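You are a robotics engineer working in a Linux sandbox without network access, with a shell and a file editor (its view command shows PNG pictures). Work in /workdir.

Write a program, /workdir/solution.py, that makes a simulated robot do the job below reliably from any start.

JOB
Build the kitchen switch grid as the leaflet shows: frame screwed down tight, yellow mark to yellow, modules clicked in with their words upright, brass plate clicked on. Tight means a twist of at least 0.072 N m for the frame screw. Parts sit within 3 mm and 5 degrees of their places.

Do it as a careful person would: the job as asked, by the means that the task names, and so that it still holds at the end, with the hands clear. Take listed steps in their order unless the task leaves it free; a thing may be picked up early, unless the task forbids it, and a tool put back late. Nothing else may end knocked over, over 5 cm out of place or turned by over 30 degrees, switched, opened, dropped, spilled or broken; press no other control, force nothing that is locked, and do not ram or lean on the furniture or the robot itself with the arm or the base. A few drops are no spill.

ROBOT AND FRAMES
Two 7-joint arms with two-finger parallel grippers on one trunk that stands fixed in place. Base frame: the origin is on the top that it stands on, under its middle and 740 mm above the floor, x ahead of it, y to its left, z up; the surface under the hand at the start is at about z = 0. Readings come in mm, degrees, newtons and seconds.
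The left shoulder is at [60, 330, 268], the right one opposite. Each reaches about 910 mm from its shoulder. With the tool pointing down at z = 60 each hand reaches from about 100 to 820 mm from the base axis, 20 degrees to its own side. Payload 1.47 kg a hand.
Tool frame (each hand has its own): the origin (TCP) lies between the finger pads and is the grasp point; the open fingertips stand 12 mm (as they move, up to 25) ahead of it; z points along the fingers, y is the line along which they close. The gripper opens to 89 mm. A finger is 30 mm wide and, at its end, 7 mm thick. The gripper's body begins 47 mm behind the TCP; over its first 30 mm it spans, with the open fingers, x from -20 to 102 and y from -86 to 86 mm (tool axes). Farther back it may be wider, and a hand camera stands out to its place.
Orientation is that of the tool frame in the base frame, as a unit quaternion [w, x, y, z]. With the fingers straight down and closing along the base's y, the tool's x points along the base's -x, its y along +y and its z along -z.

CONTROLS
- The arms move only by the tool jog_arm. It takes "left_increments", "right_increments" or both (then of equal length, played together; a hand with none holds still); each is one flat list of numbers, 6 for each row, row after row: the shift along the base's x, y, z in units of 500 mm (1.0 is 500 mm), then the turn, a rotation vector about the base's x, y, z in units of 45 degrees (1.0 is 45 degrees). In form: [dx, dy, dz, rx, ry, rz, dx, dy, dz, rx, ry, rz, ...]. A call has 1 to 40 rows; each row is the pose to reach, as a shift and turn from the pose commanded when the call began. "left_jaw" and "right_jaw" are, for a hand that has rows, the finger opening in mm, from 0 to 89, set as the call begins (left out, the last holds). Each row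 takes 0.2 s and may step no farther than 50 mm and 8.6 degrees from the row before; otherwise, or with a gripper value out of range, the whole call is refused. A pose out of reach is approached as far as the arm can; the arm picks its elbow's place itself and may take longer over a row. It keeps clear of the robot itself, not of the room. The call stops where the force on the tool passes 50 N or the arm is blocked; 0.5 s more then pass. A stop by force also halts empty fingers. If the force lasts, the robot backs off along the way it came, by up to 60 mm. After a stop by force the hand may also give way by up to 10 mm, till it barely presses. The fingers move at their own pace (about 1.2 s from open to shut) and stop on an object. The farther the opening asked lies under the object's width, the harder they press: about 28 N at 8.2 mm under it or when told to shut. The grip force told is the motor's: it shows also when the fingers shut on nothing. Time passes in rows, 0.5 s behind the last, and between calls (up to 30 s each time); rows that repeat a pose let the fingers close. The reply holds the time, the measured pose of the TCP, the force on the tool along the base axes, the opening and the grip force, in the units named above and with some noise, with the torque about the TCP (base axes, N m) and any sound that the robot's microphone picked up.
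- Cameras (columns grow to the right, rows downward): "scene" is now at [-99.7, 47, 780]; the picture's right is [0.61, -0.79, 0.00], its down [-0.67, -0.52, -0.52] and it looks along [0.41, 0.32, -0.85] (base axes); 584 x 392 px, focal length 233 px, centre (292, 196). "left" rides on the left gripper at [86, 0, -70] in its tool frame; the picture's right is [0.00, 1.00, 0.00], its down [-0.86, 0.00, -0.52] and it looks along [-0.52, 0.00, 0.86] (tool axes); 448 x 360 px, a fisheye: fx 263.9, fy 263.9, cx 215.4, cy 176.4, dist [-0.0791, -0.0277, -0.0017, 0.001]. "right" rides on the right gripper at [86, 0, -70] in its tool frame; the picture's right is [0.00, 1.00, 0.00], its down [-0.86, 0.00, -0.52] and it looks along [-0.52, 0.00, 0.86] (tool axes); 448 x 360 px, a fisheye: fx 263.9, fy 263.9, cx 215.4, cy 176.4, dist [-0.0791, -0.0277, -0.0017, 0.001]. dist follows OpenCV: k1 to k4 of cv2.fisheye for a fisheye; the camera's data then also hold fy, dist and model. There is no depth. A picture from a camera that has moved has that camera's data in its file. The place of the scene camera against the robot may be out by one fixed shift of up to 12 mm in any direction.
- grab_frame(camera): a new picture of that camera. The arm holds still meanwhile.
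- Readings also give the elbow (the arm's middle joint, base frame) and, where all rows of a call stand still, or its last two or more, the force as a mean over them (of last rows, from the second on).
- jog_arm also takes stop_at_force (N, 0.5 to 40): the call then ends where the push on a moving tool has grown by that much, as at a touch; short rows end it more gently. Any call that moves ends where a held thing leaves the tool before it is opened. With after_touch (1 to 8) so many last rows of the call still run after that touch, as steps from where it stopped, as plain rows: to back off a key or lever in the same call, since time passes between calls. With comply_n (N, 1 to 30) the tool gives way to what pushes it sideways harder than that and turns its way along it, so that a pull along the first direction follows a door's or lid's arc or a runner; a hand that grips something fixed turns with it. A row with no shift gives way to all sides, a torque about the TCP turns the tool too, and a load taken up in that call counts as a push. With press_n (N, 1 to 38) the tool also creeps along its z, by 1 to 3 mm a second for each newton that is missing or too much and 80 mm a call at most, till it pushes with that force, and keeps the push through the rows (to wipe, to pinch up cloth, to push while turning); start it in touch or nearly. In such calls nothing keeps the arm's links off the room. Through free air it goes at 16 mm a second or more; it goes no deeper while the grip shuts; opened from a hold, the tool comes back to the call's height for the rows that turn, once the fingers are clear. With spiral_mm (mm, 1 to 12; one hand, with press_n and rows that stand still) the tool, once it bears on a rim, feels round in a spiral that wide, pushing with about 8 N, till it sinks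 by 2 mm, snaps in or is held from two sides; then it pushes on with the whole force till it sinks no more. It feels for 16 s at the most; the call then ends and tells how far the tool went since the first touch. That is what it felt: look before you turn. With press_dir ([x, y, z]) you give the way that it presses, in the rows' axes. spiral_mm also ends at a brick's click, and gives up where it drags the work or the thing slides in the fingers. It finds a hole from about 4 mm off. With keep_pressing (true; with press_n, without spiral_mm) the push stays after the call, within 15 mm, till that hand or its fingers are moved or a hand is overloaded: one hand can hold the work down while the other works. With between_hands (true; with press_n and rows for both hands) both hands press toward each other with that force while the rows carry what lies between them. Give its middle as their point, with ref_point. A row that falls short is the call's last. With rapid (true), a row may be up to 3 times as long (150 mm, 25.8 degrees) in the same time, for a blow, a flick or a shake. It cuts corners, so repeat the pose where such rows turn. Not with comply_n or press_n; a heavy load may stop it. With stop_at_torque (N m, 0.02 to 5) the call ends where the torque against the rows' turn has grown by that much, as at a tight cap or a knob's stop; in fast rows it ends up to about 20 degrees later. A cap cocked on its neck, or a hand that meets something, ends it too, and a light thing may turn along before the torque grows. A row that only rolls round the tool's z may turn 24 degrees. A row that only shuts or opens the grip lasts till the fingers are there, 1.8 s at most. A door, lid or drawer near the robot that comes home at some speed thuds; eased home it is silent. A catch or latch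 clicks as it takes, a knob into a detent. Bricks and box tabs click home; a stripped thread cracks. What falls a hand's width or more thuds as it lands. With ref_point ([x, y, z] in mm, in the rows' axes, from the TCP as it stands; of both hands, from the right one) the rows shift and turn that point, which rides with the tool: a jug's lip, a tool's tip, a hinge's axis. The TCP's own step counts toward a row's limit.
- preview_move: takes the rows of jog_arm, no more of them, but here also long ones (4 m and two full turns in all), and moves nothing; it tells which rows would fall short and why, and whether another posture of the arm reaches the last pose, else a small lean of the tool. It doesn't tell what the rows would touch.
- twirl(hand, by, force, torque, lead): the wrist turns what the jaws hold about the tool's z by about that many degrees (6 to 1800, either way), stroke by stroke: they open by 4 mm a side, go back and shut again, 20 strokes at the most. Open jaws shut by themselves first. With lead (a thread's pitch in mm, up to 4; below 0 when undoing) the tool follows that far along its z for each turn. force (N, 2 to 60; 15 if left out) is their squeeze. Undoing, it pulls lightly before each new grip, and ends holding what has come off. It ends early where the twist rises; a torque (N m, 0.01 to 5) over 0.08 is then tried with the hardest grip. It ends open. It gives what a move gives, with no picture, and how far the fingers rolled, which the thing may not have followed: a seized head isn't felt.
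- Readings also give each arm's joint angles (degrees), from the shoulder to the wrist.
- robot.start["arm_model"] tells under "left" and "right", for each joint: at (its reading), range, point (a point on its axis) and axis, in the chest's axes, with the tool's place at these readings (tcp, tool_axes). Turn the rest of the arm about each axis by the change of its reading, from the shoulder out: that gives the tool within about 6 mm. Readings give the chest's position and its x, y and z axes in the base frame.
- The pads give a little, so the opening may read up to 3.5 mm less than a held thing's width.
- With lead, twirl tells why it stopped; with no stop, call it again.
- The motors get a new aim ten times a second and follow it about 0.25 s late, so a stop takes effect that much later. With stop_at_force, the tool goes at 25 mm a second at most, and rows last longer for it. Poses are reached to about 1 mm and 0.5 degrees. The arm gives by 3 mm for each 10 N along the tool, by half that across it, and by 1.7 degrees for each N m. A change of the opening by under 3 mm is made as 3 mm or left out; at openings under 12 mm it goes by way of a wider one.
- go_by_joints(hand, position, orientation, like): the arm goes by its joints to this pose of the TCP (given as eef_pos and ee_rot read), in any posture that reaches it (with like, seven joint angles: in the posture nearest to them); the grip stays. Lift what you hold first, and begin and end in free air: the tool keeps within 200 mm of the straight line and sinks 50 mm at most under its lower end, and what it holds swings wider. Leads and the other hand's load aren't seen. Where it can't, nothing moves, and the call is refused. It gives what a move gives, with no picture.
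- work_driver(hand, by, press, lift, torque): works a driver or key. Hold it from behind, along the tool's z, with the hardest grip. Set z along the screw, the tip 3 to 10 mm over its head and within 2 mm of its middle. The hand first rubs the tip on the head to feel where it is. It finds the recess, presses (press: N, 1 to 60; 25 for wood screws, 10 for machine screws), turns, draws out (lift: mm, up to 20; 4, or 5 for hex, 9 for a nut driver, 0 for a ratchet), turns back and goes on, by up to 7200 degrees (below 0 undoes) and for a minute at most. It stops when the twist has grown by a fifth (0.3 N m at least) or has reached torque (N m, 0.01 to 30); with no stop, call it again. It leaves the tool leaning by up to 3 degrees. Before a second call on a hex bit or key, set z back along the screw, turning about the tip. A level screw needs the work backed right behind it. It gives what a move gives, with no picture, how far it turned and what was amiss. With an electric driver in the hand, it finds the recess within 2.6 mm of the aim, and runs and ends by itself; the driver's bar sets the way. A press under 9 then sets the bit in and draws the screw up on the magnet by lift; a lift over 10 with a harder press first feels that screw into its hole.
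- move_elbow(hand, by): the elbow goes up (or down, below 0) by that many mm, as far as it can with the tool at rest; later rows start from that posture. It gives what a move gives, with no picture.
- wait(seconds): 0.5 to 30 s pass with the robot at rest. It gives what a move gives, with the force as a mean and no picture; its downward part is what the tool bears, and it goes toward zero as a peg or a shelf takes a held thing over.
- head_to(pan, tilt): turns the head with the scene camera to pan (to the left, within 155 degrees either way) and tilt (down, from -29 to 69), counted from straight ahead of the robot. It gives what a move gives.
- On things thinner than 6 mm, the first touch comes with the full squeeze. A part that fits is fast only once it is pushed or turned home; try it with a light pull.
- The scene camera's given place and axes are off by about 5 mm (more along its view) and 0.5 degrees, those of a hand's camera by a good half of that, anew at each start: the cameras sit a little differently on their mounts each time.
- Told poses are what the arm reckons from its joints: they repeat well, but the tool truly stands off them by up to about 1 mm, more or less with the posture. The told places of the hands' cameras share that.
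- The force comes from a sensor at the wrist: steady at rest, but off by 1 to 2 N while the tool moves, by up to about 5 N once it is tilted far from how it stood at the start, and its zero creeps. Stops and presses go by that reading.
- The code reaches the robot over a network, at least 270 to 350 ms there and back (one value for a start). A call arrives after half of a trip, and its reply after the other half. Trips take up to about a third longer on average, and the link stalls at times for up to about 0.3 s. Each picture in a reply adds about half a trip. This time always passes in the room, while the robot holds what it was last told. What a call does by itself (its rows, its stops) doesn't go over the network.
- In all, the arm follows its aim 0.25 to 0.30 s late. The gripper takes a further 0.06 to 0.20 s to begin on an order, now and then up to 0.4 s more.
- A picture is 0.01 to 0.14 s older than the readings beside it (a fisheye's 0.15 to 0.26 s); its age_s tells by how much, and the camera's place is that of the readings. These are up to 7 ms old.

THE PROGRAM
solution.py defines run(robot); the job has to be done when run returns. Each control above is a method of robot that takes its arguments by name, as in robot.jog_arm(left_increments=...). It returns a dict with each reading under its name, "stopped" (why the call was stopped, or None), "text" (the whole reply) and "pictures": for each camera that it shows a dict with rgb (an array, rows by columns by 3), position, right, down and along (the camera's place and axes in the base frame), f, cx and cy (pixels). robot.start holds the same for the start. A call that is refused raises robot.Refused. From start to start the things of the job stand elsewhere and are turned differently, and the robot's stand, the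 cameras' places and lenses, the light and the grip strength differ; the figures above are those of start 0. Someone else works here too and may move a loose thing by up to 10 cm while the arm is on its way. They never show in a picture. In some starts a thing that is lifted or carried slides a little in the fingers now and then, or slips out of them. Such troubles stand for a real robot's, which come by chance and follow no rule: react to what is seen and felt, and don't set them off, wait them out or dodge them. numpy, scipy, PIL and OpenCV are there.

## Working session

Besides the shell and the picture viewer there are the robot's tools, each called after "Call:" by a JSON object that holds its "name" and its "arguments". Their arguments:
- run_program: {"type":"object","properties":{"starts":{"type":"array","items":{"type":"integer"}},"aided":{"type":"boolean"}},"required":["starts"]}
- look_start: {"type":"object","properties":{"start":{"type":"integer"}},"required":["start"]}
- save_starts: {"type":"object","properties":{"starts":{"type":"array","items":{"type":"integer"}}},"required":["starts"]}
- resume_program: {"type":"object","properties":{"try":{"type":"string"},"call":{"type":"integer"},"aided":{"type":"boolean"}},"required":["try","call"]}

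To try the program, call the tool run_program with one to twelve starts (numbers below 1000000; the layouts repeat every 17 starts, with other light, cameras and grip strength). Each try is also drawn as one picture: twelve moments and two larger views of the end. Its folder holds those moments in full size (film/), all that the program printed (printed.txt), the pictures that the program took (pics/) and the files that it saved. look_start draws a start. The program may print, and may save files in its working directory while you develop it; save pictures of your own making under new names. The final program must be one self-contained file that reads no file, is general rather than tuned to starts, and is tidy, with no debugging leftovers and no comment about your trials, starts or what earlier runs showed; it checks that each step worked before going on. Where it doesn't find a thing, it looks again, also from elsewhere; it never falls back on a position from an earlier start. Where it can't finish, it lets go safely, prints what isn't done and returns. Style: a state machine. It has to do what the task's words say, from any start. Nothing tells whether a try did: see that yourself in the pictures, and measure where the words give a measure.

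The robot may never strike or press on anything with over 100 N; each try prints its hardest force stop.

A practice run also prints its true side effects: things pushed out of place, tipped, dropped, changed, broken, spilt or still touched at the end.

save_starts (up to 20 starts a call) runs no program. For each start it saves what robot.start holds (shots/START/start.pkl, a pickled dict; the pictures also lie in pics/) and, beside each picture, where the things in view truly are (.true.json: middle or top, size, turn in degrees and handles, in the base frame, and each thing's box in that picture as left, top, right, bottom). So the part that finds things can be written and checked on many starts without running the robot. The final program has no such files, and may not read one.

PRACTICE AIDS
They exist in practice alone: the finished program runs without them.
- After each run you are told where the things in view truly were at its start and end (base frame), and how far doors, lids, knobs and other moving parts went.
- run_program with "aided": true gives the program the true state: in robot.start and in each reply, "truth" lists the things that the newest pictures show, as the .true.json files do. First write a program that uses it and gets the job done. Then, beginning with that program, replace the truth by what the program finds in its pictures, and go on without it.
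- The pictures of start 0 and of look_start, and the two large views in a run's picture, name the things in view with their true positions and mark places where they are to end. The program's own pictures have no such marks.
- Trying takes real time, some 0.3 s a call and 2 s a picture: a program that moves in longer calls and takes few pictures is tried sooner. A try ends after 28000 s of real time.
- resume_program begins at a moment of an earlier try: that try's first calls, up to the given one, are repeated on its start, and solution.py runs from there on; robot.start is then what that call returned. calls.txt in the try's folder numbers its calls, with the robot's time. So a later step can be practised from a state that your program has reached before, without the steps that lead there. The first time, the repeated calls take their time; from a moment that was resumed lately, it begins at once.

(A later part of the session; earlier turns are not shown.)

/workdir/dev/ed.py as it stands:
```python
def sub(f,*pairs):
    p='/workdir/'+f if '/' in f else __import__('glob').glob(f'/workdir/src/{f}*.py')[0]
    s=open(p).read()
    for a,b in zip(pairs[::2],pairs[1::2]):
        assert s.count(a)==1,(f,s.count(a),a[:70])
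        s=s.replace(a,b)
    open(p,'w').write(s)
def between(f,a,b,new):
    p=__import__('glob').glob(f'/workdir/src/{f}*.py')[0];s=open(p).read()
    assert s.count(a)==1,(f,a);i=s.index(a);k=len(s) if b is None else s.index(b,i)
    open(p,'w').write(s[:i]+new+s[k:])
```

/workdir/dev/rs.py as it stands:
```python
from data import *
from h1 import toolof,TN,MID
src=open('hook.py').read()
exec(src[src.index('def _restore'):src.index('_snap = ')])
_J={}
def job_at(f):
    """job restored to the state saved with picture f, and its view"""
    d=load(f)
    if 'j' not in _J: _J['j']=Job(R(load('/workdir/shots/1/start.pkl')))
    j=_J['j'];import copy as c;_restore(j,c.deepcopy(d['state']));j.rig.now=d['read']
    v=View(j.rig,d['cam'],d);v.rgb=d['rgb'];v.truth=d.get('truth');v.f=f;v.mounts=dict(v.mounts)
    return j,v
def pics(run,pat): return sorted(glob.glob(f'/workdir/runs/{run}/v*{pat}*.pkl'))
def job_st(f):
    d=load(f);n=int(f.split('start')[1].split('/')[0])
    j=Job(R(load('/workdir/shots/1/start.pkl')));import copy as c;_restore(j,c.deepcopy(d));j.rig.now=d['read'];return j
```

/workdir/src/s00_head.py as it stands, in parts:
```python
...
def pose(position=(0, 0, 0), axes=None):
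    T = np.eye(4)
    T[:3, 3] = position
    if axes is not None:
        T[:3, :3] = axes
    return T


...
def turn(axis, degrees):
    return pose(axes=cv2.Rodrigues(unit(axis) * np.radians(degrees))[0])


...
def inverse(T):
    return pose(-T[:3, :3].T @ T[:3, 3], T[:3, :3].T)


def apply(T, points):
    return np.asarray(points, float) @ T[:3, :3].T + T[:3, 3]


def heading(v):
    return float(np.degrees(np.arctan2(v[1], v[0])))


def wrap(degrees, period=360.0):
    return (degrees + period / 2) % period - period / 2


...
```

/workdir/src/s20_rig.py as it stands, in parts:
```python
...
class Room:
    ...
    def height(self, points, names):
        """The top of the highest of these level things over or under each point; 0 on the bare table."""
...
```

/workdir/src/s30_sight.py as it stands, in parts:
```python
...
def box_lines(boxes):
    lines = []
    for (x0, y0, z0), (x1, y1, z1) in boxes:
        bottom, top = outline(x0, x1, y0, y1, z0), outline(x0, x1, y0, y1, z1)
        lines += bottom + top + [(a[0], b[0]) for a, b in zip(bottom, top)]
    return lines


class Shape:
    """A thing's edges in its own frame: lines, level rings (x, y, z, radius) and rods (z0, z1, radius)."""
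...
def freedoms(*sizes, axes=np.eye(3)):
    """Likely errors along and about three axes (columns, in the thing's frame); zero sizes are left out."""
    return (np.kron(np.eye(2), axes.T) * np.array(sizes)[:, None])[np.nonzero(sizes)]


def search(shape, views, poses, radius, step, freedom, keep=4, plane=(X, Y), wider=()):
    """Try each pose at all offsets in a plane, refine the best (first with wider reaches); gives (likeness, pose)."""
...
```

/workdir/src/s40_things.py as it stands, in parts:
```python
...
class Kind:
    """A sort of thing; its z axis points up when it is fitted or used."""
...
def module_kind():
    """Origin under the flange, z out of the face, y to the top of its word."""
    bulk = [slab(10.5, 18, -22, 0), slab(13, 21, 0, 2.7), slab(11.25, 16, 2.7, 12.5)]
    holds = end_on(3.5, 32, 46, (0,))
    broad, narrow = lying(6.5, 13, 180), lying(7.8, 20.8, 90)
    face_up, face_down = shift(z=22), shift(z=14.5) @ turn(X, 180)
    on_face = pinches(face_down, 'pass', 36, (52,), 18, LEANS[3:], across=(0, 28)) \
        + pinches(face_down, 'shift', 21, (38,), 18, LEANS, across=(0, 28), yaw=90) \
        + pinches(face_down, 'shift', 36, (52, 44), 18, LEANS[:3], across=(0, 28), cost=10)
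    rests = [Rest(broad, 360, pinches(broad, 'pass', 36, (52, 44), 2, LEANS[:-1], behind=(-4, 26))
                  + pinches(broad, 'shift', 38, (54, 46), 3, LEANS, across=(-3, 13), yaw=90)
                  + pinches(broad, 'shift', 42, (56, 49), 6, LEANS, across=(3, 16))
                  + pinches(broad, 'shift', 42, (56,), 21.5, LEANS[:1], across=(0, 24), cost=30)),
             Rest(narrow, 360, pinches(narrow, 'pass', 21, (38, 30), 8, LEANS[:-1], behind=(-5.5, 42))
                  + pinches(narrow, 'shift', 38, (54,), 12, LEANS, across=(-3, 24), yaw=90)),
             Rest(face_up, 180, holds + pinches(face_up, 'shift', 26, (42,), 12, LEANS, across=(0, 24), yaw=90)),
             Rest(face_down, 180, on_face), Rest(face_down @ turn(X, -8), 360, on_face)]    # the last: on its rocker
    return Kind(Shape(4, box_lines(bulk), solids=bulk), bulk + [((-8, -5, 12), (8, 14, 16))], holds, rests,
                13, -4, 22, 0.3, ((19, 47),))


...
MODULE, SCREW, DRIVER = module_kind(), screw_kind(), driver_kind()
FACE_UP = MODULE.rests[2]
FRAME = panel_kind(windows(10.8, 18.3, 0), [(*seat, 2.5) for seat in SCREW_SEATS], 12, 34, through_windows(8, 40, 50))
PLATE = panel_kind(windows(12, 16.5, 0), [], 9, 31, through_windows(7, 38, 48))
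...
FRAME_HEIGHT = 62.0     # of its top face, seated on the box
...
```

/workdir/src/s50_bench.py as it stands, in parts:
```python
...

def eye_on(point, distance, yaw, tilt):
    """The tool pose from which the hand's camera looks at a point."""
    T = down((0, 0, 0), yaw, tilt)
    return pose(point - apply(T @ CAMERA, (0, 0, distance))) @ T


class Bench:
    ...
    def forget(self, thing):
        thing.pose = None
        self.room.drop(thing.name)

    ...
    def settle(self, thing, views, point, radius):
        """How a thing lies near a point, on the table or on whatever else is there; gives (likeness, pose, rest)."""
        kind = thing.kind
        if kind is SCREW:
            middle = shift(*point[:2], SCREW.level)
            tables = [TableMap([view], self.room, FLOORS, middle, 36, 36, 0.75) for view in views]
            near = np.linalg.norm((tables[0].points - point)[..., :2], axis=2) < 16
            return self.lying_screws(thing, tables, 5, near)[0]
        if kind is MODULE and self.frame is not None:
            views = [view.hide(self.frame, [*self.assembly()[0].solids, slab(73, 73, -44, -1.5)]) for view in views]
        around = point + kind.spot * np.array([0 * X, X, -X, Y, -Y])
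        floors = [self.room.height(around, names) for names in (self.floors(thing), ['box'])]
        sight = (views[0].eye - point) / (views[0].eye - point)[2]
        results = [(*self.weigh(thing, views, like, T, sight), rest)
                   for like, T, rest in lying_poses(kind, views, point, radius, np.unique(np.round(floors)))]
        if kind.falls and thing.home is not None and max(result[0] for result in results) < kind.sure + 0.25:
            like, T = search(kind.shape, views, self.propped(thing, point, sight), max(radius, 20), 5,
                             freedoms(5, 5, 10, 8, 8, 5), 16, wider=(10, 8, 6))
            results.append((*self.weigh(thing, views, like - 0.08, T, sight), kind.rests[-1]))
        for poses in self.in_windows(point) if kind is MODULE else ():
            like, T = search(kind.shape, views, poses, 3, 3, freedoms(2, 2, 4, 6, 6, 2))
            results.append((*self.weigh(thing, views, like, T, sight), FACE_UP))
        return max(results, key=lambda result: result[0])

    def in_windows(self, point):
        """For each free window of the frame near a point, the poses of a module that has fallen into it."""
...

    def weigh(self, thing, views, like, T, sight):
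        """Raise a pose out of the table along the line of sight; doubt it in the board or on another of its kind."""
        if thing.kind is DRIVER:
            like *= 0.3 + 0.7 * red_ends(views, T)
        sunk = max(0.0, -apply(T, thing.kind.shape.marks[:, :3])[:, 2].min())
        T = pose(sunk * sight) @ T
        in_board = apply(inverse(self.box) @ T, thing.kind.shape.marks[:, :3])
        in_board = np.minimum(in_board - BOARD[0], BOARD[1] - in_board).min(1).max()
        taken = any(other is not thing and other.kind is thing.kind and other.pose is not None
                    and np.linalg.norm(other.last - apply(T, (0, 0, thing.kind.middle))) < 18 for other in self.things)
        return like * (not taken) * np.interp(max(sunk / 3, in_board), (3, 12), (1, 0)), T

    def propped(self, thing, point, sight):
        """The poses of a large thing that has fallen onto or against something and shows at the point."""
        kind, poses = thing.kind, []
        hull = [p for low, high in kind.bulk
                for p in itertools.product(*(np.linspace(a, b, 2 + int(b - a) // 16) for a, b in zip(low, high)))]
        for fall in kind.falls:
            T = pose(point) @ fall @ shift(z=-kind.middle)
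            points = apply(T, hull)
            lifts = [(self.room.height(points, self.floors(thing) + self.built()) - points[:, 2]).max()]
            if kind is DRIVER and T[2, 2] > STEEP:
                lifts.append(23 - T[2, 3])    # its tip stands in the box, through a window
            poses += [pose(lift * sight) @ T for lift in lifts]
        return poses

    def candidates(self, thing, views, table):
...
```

Call:
{"name": "resume_program", "arguments": {"try": "runs/055_start126", "call": 209, "aided": true}}

```text
start 126: the program ran to its end; ended at 2362 s after 763 calls; force stops 0; side effects: none; picture: runs/057_start126/film.png
truly, at the start (base frame, mm): grid frame middle [226.0, 159.0, 28.0], turned -66.0 degrees; frame screw middle [492.0, -103.0, 3.0], turned -78.0 degrees; frame screw middle [162.0, -33.0, 3.0], turned -165.0 degrees; oven switch middle [486.0, -268.0, 13.0], turned -26.0 degrees; hob switch middle [334.0, -221.0, 13.0], turned -50.0 degrees; fridge switch middle [121.0, -123.0, 13.0], turned -2.0 degrees; neon indicator middle [180.0, -452.0, 13.0], turned -150.0 degrees; fuse module middle [234.0, -328.0, 12.0], turned -19.0 degrees; fuse module middle [485.0, -189.0, 12.0], turned -158.0 degrees; brass cover plate middle [481.0, 226.0, 27.0], turned -118.0 degrees; leaflet middle [628.0, -141.0, 133.0], turned -90.0 degrees; batten rest middle [481.0, 226.0, 11.0], turned -118.0 degrees; cross screwdriver middle [429.0, -447.0, 15.0], turned -30.0 degrees; screw block middle [415.0, -265.0, 10.0], turned -90.0 degrees; batten rest middle [226.0, 159.0, 11.0], turned -66.0 degrees
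truly, at the end (base frame, mm): grid frame middle [340.0, -50.0, 56.0], turned -90.0 degrees; frame screw middle [340.0, 6.0, 54.0], turned -166.0 degrees; frame screw middle [340.0, -106.0, 54.0], turned 137.0 degrees; oven switch middle [372.0, -19.0, 59.0], turned -90.0 degrees; hob switch middle [372.0, -50.0, 59.0], turned -90.0 degrees; fridge switch middle [371.0, -81.0, 60.0], turned -90.0 degrees; neon indicator middle [309.0, -19.0, 59.0], turned -90.0 degrees; fuse module middle [234.0, -328.0, 12.0], turned -19.0 degrees; fuse module middle [308.0, -50.0, 77.0], turned -116.0 degrees; brass cover plate middle [481.0, 226.0, 27.0], turned -118.0 degrees; cross screwdriver middle [430.0, -447.0, 15.0], turned -30.0 degrees; screw block middle [415.0, -265.0, 10.0], turned -90.0 degrees; batten rest middle [481.0, 226.0, 11.0], turned -118.0 degrees; masking tape middle [690.0, 530.0, 13.0], turned -90.0 degrees
FIT: DROP
FIT: DROP
FIT: DROP
PICK: the hob switch is not where it was
FIT: DROP
FIT: DROP
FIT: DROP
FIT: DROP
FIT: DROP
FIT: DROP
PICK: the fingers close to 0.0 mm on the middle fuse
FIT: DROP
PICK: the right hand was stopped: stopped in row 3 (right hand): the held thing left the tool; the commanded pose is now the measured one
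PICK: no hand gets at the middle fuse
PICK: the middle fuse is not where it was
PICK: the middle fuse looks different each time
Not done: middle fuse not fitted, right fuse not fitted, brass plate not fitted
sim 2361.3 calls 763
```

```bash
cd /workdir; cat dev/q6.py; grep -n "DROP\|TROUBLE\|settle\|grip \|^==\|word" runs/057_start126/log.txt | awk -F: '{$1="";print}' | cut -c1-110 | tail -95
```

```text
from rs import *
import cv2,sys
# q6 run:call ... raw pictures with the current thing's believed pose
ims=[]
for a in sys.argv[1:]:
    run,n=a.split(':');f=glob.glob(f'/workdir/runs/{run}/v{int(n):04d}*')[0]
    j,v=job_at(f);t=j.thing;im=v.rgb.copy();cv2.putText(im,a[4:],(2,14),0,0.5,(0,255,0),1);ims.append(im)
while len(ims)%4: ims.append(ims[0]*0)
cv2.imwrite('a.png',np.vstack([np.hstack(ims[i:i+4]) for i in range(0,len(ims),4)])[...,::-1])
    word 3.43
 ## DROP middle fuse 1.0 [309.3, -50.7, 92.6]
 !! TROUBLE Trouble DROP
 == recover_middlefuse call 581 cpu 75
 == find_middlefuse call 583 cpu 75
    settle 0.32 rest 0 [-0.6, 5.4, -9.4] -91
    settle 0.05 rest 3 [-13.4, 10.9, -3.5] 1
    settle 0.05 rest 0 [-1.9, -10.1, -9.5] 1
    settle 0.08 rest 0 [-4.7, 7.3, -9.5] 168
    settle 0.3 rest 2 [-4.0, 0.7, -2.7] -90
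 == pick_middlefuse call 589 cpu 78
    grip right fit 32 46 lean 2 [305.6, -49.3, 71.9] True
    settle 0.33 rest 0 [3.9, -5.7, 2.7] -91
    grip right pass 36 52 lean 0 [309.6, -55.0, 74.6] True
    settle 0.4 rest 0 [-0.3, -0.9, -12.0] -91
    grip right shift 42 56 lean 0 [309.2, -56.0, 62.6] False
    settle 0.41 rest 2 [0.3, 13.4, 14.7] -90
    grip left fit 32 46 lean 14 [309.5, -42.6, 77.3] True
    settle 0.41 rest 2 [0.1, -0.7, -0.8] -91
 !! TROUBLE Trouble the fingers close to 0.0 mm on the middle fuse
 == recover_middlefuse call 611 cpu 90
 == pick_middlefuse call 612 cpu 90
    grip right fit 32 46 lean 17 [309.6, -43.3, 76.5] True
    settle 0.33 rest 0 [-1.5, -2.5, -2.0] -86
    grip right pass 36 52 lean 0 [308.1, -45.8, 74.5] True
    settle 0.38 rest 0 [0.8, -7.3, -3.6] -90
    grip right pass 36 52 lean 0 [309.0, -53.1, 70.9] True
    settle 0.43 rest 0 [0.2, -0.8, -0.6] -89
    grip right shift 42 56 lean 15 [309.2, -53.8, 70.3] False
    settle 0.43 rest 0 [-0.3, -0.2, -0.1] -90
 == shift_middlefuse call 633 cpu 104
    settle 0.43 rest 0 [3.8, -0.4, 0.0] -1
 == pick_middlefuse call 639 cpu 105
    grip left pass 36 52 lean 0 [175.8, -75.7, 12.6] True
    settle 0.53 rest 0 [0.1, -0.8, -0.0] -1
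 == hand_over_middlefuse call 649 cpu 107
 == fit_middlefuse call 659 cpu 108
    word -3.98
 ## DROP middle fuse 0.4 [309.7, -51.7, 91.6]
 !! TROUBLE Trouble DROP
 == recover_middlefuse call 682 cpu 110
 == find_middlefuse call 684 cpu 110
    settle 0.32 rest 0 [3.2, 4.4, -21.4] 76
    settle 0.04 rest 0 [-2.4, -7.7, -9.5] -1
    settle 0.04 rest 3 [-13.0, -2.2, -3.5] 1
    settle 0.06 rest 0 [-3.8, 6.0, -9.5] 166
    settle 0.34 rest 0 [-2.8, 0.7, 12.0] 76
 == pick_middlefuse call 690 cpu 113
    grip left pass 36 52 lean 0 [307.6, -48.3, 74.6] True
    settle 0.34 rest 2 [-2.4, -6.6, -7.7] -92
    grip right fit 32 46 lean 23 [305.2, -55.0, 66.9] True
    settle 0.33 rest 2 [-0.3, -1.3, 2.6] -90
 !! TROUBLE Trouble the right hand was stopped  stopped in row 3 (right hand)  the held thing left the tool; t
 == recover_middlefuse call 704 cpu 117
 == find_middlefuse call 706 cpu 117
    settle 0.29 rest 4 [4.3, -6.0, -3.5] 73
    settle 0.07 rest 3 [-8.6, 7.5, -3.5] -1
    settle 0.07 rest 0 [-7.0, 4.5, -9.5] 169
    settle 0.06 rest 4 [-9.0, 10.4, -3.4] -177
    settle 0.36 rest 2 [2.6, -22.9, -17.4] -93
 == pick_middlefuse call 711 cpu 120
 !! TROUBLE HemmedIn no hand gets at the middle fuse
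 == recover_middlefuse call 711 cpu 120
 == rake_middlefuse call 712 cpu 120
 == find_middlefuse call 719 cpu 121
    settle 0.27 rest 4 [2.3, -6.5, -15.5] 83
    settle 0.01 rest 0 [-2.7, 11.6, -9.5] 84
    settle 0.31 rest 0 [0.4, 6.2, 6.1] -102
 == pick_middlefuse call 724 cpu 123
    grip right pass 36 52 lean 0 [308.0, -51.9, 74.5] True
    settle 0.31 rest 0 [-6.0, -8.5, -12.0] -112
    grip right shift 42 56 lean 0 [302.0, -60.3, 62.5] False
    settle 0.29 rest 2 [6.3, 17.0, 11.5] -92
    grip left fit 32 46 lean 20 [308.4, -43.4, 74.1] True
    settle 0.29 rest 0 [-2.8, -6.5, 0.5] -105
 !! TROUBLE Trouble the middle fuse is not where it was
 == recover_middlefuse call 737 cpu 131
 == find_middlefuse call 738 cpu 131
    settle 0.28 rest 2 [1.0, -1.2, -9.1] -89
    settle 0.06 rest 3 [-12.8, 9.8, -3.5] 1
    settle 0.06 rest 4 [-12.3, 1.5, -3.4] -3
    settle 0.08 rest 0 [-12.4, 10.7, -9.5] 157
    settle 0.31 rest 0 [0.5, 4.6, -0.2] -103
 == pick_middlefuse call 744 cpu 134
    grip right pass 36 52 lean 0 [307.9, -50.9, 74.6] True
    settle 0.32 rest 0 [-5.9, -9.5, -12.1] -114
    grip right shift 42 56 lean 0 [302.0, -60.4, 62.5] False
    settle 0.28 rest 2 [7.3, 16.4, 10.1] -93
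    grip left fit 32 46 lean 22 [309.3, -44.1, 72.6] True
    settle 0.26 rest 0 [2.1, -0.7, -10.1] 82
    grip right shift 42 56 lean 0 [311.4, -44.8, 62.5] False
    settle 0.24 rest 0 [-4.7, -5.5, 12.0] -97
 !! TROUBLE Trouble the middle fuse looks different each time
 == give_up_middlefuse call 762 cpu 146
 == clear_middlefuse call 762 cpu 146
```

```bash
cd /workdir/dev; cat > q43.py <<'E'
from rs import *
import sys
# list pictures after drops with the truth of the current thing
NAME={'oven switch':'oven switch','hob switch':'hob switch','fridge switch':'fridge switch','neon':'neon indicator','middle fuse':'fuse module','right fuse':'fuse module'}
def true_of(j,v):
    t=j.thing
    c=[e for e in (v.truth or []) if e['name']==NAME.get(t.name)]
    done=[o.last for o in j.things if o is not t and o.kind is MODULE and o.pose is not None]
    c=[e for e in c if all(np.linalg.norm(np.array(e['centre'])[:2]-d[:2])>9 for d in done)] or c
    return min(c,key=lambda e:np.linalg.norm(np.array(e['centre'])-t.last)) if c else None
if __name__=='__main__':
    last=None
    for f in sorted(glob.glob(f'/workdir/runs/{sys.argv[1]}/v*.pkl')):
        if not ('find' in f or 'pick' in f): continue
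        j,v=job_at(f); e=true_of(j,v)
        if e is None: continue
        key=(e['centre'],e['yaw'],e['tilt'])
        if key!=last: print();print(j.thing.name,apply(inverse(j.bench.frame),e['centre']).round(),e['yaw'],e['tilt'],end=': ')
        last=key; print(int(f.split('/v')[1][:4]),end=' ')
E
python3 q43.py 057_start126; python3 q6.py 057_start126:{586,588,594,599,603,607,687,689,694,699,723,728}
```

```text
oven switch [217. 147. -49.] -26.0 83: 4 
oven switch [-59.  34.  13.] -160.0 83: 41 45 49 
oven switch [-42.  33.  13.] -123.0 83: 82 84 89 
hob switch [170.  -5. -49.] -50.0 83: 127 
hob switch [-8. 30. 17.] -81.0 43: 162 164 166 168 172 176 180 182 186 
hob switch [197. -34. -49.] -3.0 83: 201 
hob switch [22. 24. 12.] 159.0 90: 237 239 241 243 245 247 251 
fridge switch [  73. -219.  -49.] -2.0 83: 311 
fridge switch [30. 28.  9.] -90.0 32: 344 346 350 
fridge switch [30. 33. 13.] -90.0 8: 375 377 381 
neon [ 402. -159.  -49.] -150.0 83: 408 
neon [-32. -30.  13.] -90.0 3: 443 445 449 
neon [-26. -31.  10.] -90.0 52: 472 474 476 478 482 486 
neon [  24. -176.  -49.] 179.0 83: 503 
middle fuse [138. 145. -50.] -158.0 83: 552 
middle fuse [  4. -31.   9.] -90.0 55: 587 589 593 597 601 606 617 621 625 629 
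middle fuse [  25. -164.  -50.] -1.0 83: 645 
middle fuse [ -1. -30.  15.] -119.0 42: 688 690 695 700 
middle fuse [ -1. -32.  15.] -116.0 44: 709 711 
middle fuse [ -1. -32.  15.] -116.0 45: 722 724 728 732 737 742 744 748 752 757 762 Traceback (most recent call last):
  File "/workdir/dev/q6.py", line 6, in <module>
    run,n=a.split(':');f=glob.glob(f'/workdir/runs/{run}/v{int(n):04d}*')[0]
                         ~~~~~~~~~~~~~~~~~~~~~~~~~~~~~~~~~~~~~~~~~~~~~~~~^^^
IndexError: list index out of range
```

```bash
cd /workdir/dev; python3 q6.py 057_start126:{589,593,597,606,690,695,724,728,164,168,474,478}
```

```text
(no output)
```

View /workdir/dev/a.png

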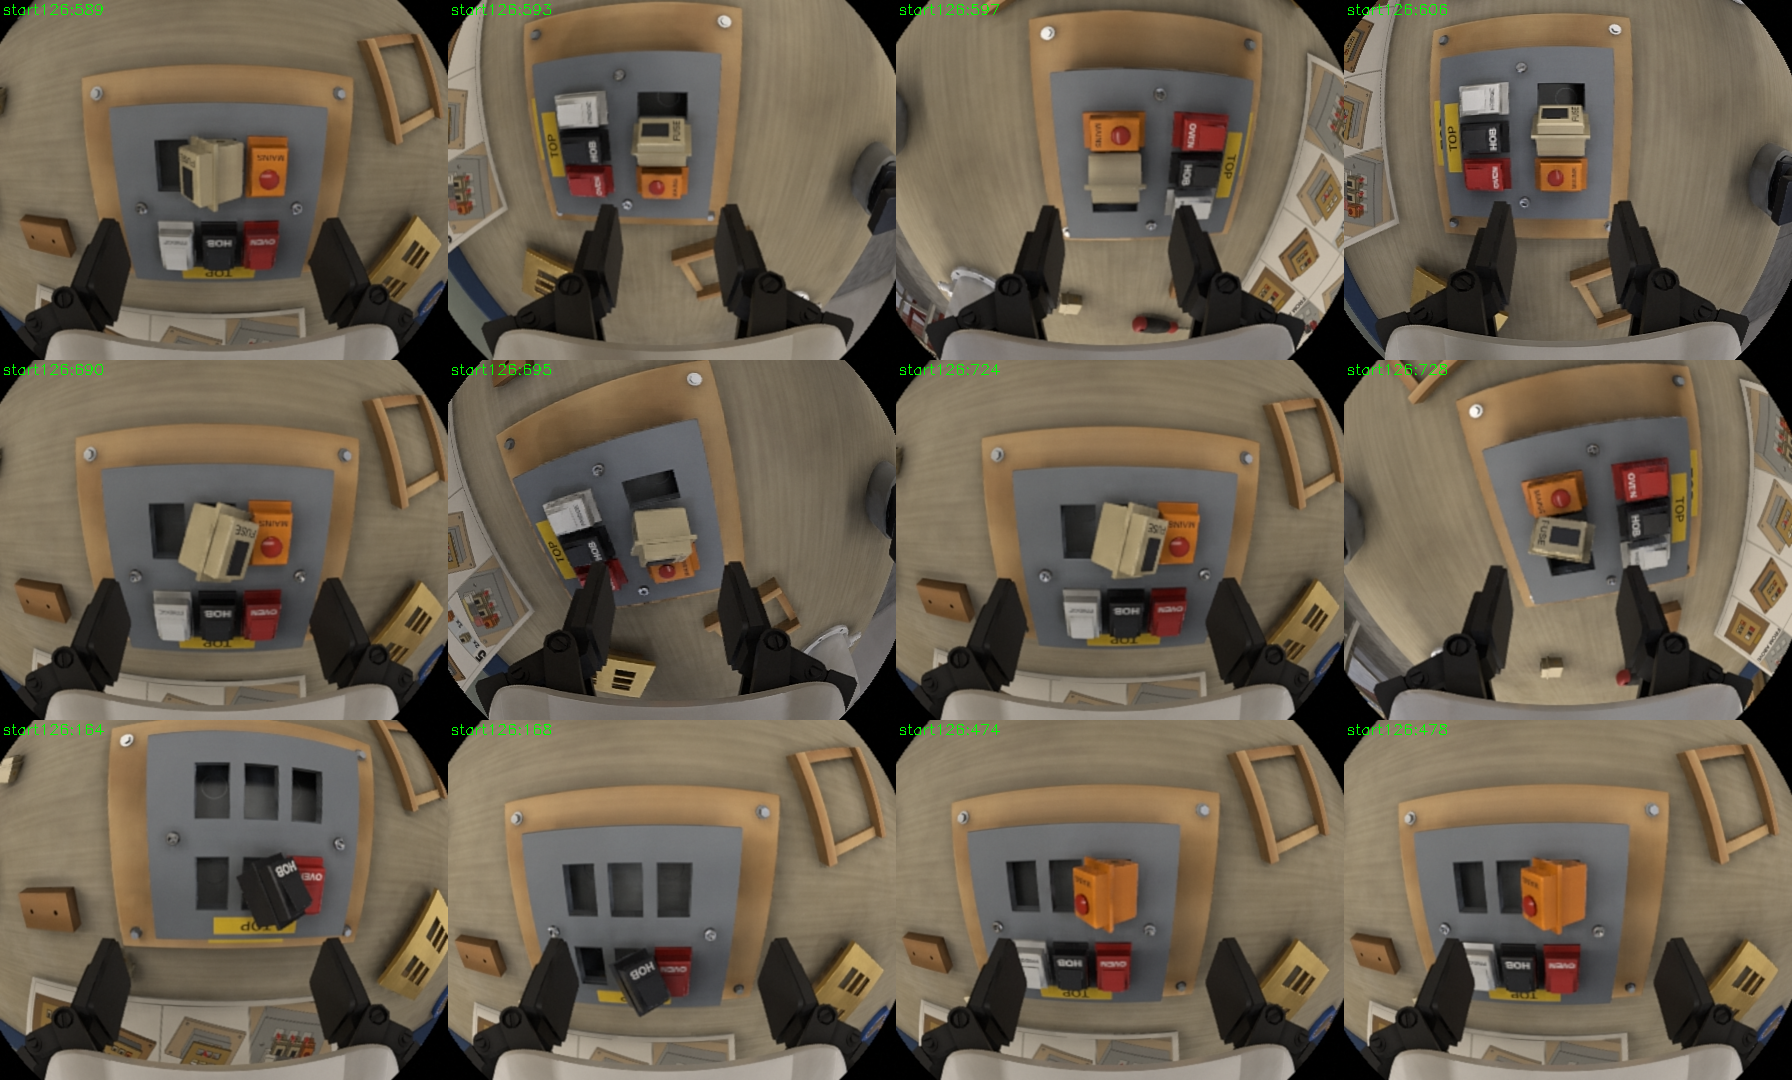

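```bash
cd /workdir/dev; cat > e52.py <<'E'
from ed import *
between('s50','''        for poses in self.in_windows(point) if kind is MODULE else ():''','''    def weigh(''','''        return max(results, key=lambda result: result[0])

''')
sub('s40','''FACE_UP = MODULE.rests[2]
''','',
'''    return Kind(Shape(4, box_lines(bulk), solids=bulk), bulk + [((-8, -5, 12), (8, 14, 16))], holds, rests,
                13, -4, 22, 0.3, ((19, 47),))
''','''    falls = [turn(Z, yaw) @ turn(Y, tilt) @ turn(Z, roll - yaw) for tilt in range(0, 181, 18) for roll in range(0, 180, 18)
             for yaw in np.linspace(0, 360, 1 + int(19 * np.sin(np.radians(tilt))), endpoint=False)]
    return Kind(Shape(4, box_lines(bulk), solids=bulk), bulk + [((-8, -5, 12), (8, 14, 16))], holds, rests,
                13, -4, 22, 0.3, ((19, 47),), falls=falls)
''')
sub('s50','''            like, T = search(kind.shape, views, self.propped(thing, point, sight), max(radius, 20), 5,
                             freedoms(5, 5, 10, 8, 8, 5), 16, wider=(10, 8, 6))
            results.append((*self.weigh(thing, views, like - 0.08, T, sight), kind.rests[-1]))
''','''            small = kind is MODULE
            like, T = search(kind.shape, views, self.propped(thing, point, sight), 12 if small else max(radius, 20),
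                             3 if small else 5, freedoms(5, 5, 10, 8, 8, 5), 16, wider=(10, 8, 6)[2 * small:])
            T, rest = nearest_rest(T) if small else (T, kind.rests[-1])
            results.append((*self.weigh(thing, views, like - 0.08, T, sight), rest))
''','''def eye_on(''','''def nearest_rest(T):
    """Of a module's two like poses and of its ways of lying, the pair that agrees best in what is up."""
    return max(itertools.product((T, T @ turn(Z, 180)), MODULE.rests), key=lambda pair: pair[0][2, :3] @ pair[1].pose[2, :3])


def eye_on(''','''                lifts.append(23 - T[2, 3])    # its tip stands in the box, through a window
''','''                lifts.append(23 - T[2, 3])    # its tip stands in the box, through a window
            if kind is MODULE and self.room.height(point, ['frame']) > 50:
                lifts = [FRAME_HEIGHT + 12 - point[2]] + [lift for lift in lifts if lift + point[2] > FRAME_HEIGHT + 24]
''')
E
python3 e52.py; cat > q44.py <<'E'
from q43 import *
import time
def case(run,calls,truthfrom=None):
    vs=[]
    for n in calls:
        j,v=job_at(glob.glob(f'/workdir/runs/{run}/v{n:04d}*')[0]); vs.append(v)
    t=j.thing; e=true_of(j,v); j.bench.forget(t); t0=time.time()
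    p=np.array(e['centre'])+np.random.default_rng(n).normal(0,3,3)
    like,T,rest=j.bench.settle(t,vs,p,9)
    c=apply(T,(0,0,-3))
    print(f"{t.name:13s} {str(calls):22s} like {like:.2f} rest {MODULE.rests.index(rest)} err {(c-e['centre']).round(0)} tilt {np.degrees(np.arccos(T[2,2])):.0f} true {e['tilt']} yaw {wrap(heading(T[:3,0])-e['yaw'],180):.0f} {time.time()-t0:.1f}s",flush=True)
    return j,vs,T
if __name__=='__main__':
  for cs in ((41,45,49),(82,84,89),(162,164,172),(237,239,251),(344,346,350),(375,377,381),(443,445,449),(472,474,482),(587,589,593),(688,690,695),(722,724,728)):
    for sel in (cs[1:2],cs[:2],cs): case('057_start126',sel)
E
python3 q44.py
```

```text
oven switch   (45,)                  like 0.49 rest 0 err [ 0. -1. -0.] tilt 83 true 83 yaw -1 3.3s
oven switch   (41, 45)               like 0.46 rest 0 err [-0. -1. -0.] tilt 83 true 83 yaw -0 6.1s
oven switch   (41, 45, 49)           like 0.55 rest 0 err [-0. -1. -0.] tilt 83 true 83 yaw -0 9.1s
oven switch   (84,)                  like 0.50 rest 0 err [-0. -0. -0.] tilt 83 true 83 yaw 0 3.1s
oven switch   (82, 84)               like 0.43 rest 0 err [-0. -0. -0.] tilt 83 true 83 yaw -0 5.9s
oven switch   (82, 84, 89)           like 0.53 rest 0 err [-0. -0. -0.] tilt 83 true 83 yaw 0 8.8s
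hob switch    (164,)                 like 0.36 rest 0 err [  5.   3. -16.] tilt 83 true 43 yaw 17 4.1s
hob switch    (162, 164)             like 0.38 rest 2 err [0. 1. 0.] tilt 40 true 43 yaw 2 7.6s
hob switch    (162, 164, 172)        like 0.43 rest 2 err [-0.  0.  0.] tilt 40 true 43 yaw 3 9.8s
hob switch    (239,)                 like 0.29 rest 0 err [0. 0. 1.] tilt 83 true 90 yaw 86 3.1s
hob switch    (237, 239)             like 0.33 rest 0 err [-0. -1.  1.] tilt 83 true 90 yaw -89 5.6s
hob switch    (237, 239, 251)        like 0.40 rest 0 err [0. 1. 1.] tilt 92 true 90 yaw -39 8.6s
fridge switch (346,)                 like 0.53 rest 4 err [-2. -1.  8.] tilt 160 true 32 yaw -0 3.3s
fridge switch (344, 346)             like 0.56 rest 2 err [ 0. -1.  2.] tilt 31 true 32 yaw -1 6.2s
fridge switch (344, 346, 350)        like 0.52 rest 2 err [ 0. -1.  1.] tilt 31 true 32 yaw -1 10.4s
fridge switch (377,)                 like 0.48 rest 2 err [ 0.  1. -1.] tilt 7 true 8 yaw 1 3.5s
fridge switch (375, 377)             like 0.62 rest 2 err [ 1.  1. -1.] tilt 7 true 8 yaw 1 6.4s
fridge switch (375, 377, 381)        like 0.58 rest 2 err [ 0.  0. -0.] tilt 8 true 8 yaw 0 9.9s
neon          (445,)                 like 0.53 rest 2 err [ 3. -1. -6.] tilt 0 true 3 yaw 1 3.8s
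neon          (443, 445)             like 0.59 rest 2 err [-0. -1.  6.] tilt 0 true 3 yaw -0 1.2s
neon          (443, 445, 449)        like 0.59 rest 2 err [ 0. -1.  1.] tilt 5 true 3 yaw 0 10.3s
neon          (474,)                 like 0.40 rest 0 err [ 2. -1. -3.] tilt 52 true 52 yaw 2 3.7s
neon          (472, 474)             like 0.47 rest 0 err [ 1. -0. -1.] tilt 53 true 52 yaw 1 6.8s
neon          (472, 474, 482)        like 0.51 rest 0 err [ 1. -0. -1.] tilt 53 true 52 yaw 0 10.4s
middle fuse   (589,)                 like 0.28 rest 2 err [-2.  9. 25.] tilt 42 true 55 yaw 6 3.9s
middle fuse   (587, 589)             like 0.39 rest 0 err [ 1. -1. -0.] tilt 56 true 55 yaw 1 7.5s
middle fuse   (587, 589, 593)        like 0.32 rest 0 err [-0.  3.  4.] tilt 83 true 55 yaw 3 11.5s
middle fuse   (690,)                 like 0.50 rest 2 err [-0.  1.  1.] tilt 41 true 42 yaw 1 4.1s
middle fuse   (688, 690)             like 0.53 rest 2 err [ 0.  1. -0.] tilt 42 true 42 yaw 0 7.6s
middle fuse   (688, 690, 695)        like 0.53 rest 2 err [0. 1. 0.] tilt 42 true 42 yaw 0 11.5s
middle fuse   (724,)                 like 0.51 rest 0 err [1. 1. 0.] tilt 45 true 45 yaw 0 4.1s
middle fuse   (722, 724)             like 0.53 rest 0 err [1. 1. 0.] tilt 45 true 45 yaw 0 7.5s
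middle fuse   (722, 724, 728)        like 0.54 rest 0 err [0. 1. 2.] tilt 45 true 45 yaw 0 12.7s
```

```bash
cd /workdir; ls; wc -l src/*.py; awk 'length>120{print FILENAME": "FNR}' src/*.py; cat dev/build.sh; ls runs | tail -20
```

```text
__pycache__
bak
dev
old
pics
runs
shots
solution.py
src
src_before_031
start0
sv
    97 src/s00_head.py
   122 src/s10_arm.py
   343 src/s20_rig.py
   284 src/s30_sight.py
   244 src/s40_things.py
   435 src/s50_bench.py
   334 src/s60_hands.py
   202 src/s70_fit.py
   198 src/s80_job.py
  2259 total
src/s40_things.py: 145
src/s50_bench.py: 101
#!/bin/bash
# build.sh [dev|final] [state.st STATE]
cd /workdir
if [ "$1" = final ]; then cat src/s*.py > solution.py; else cat src/s*.py dev/hook.py > solution.py; fi
if [ -n "$2" ]; then python3 - "$2" "$3" <<'PY'
import sys,pickle,base64
s=open('solution.py').read();b=base64.b64encode(pickle.dumps((pickle.load(open(sys.argv[1],'rb')),sys.argv[2]))).decode()
open('solution.py','w').write(s.replace('_RESUME = None',f'_RESUME = "{b}"'))
PY
fi
python3 -m py_compile solution.py && wc -l solution.py
050_start110
050_start112
050_start118
051_start120
051_start121
051_start122
051_start123
051_start124
051_start125
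051_start126
051_start127
051_start128
051_start129
052_start126
053_start126
054_start126
055_start121
055_start126
055_start129
057_start126
```

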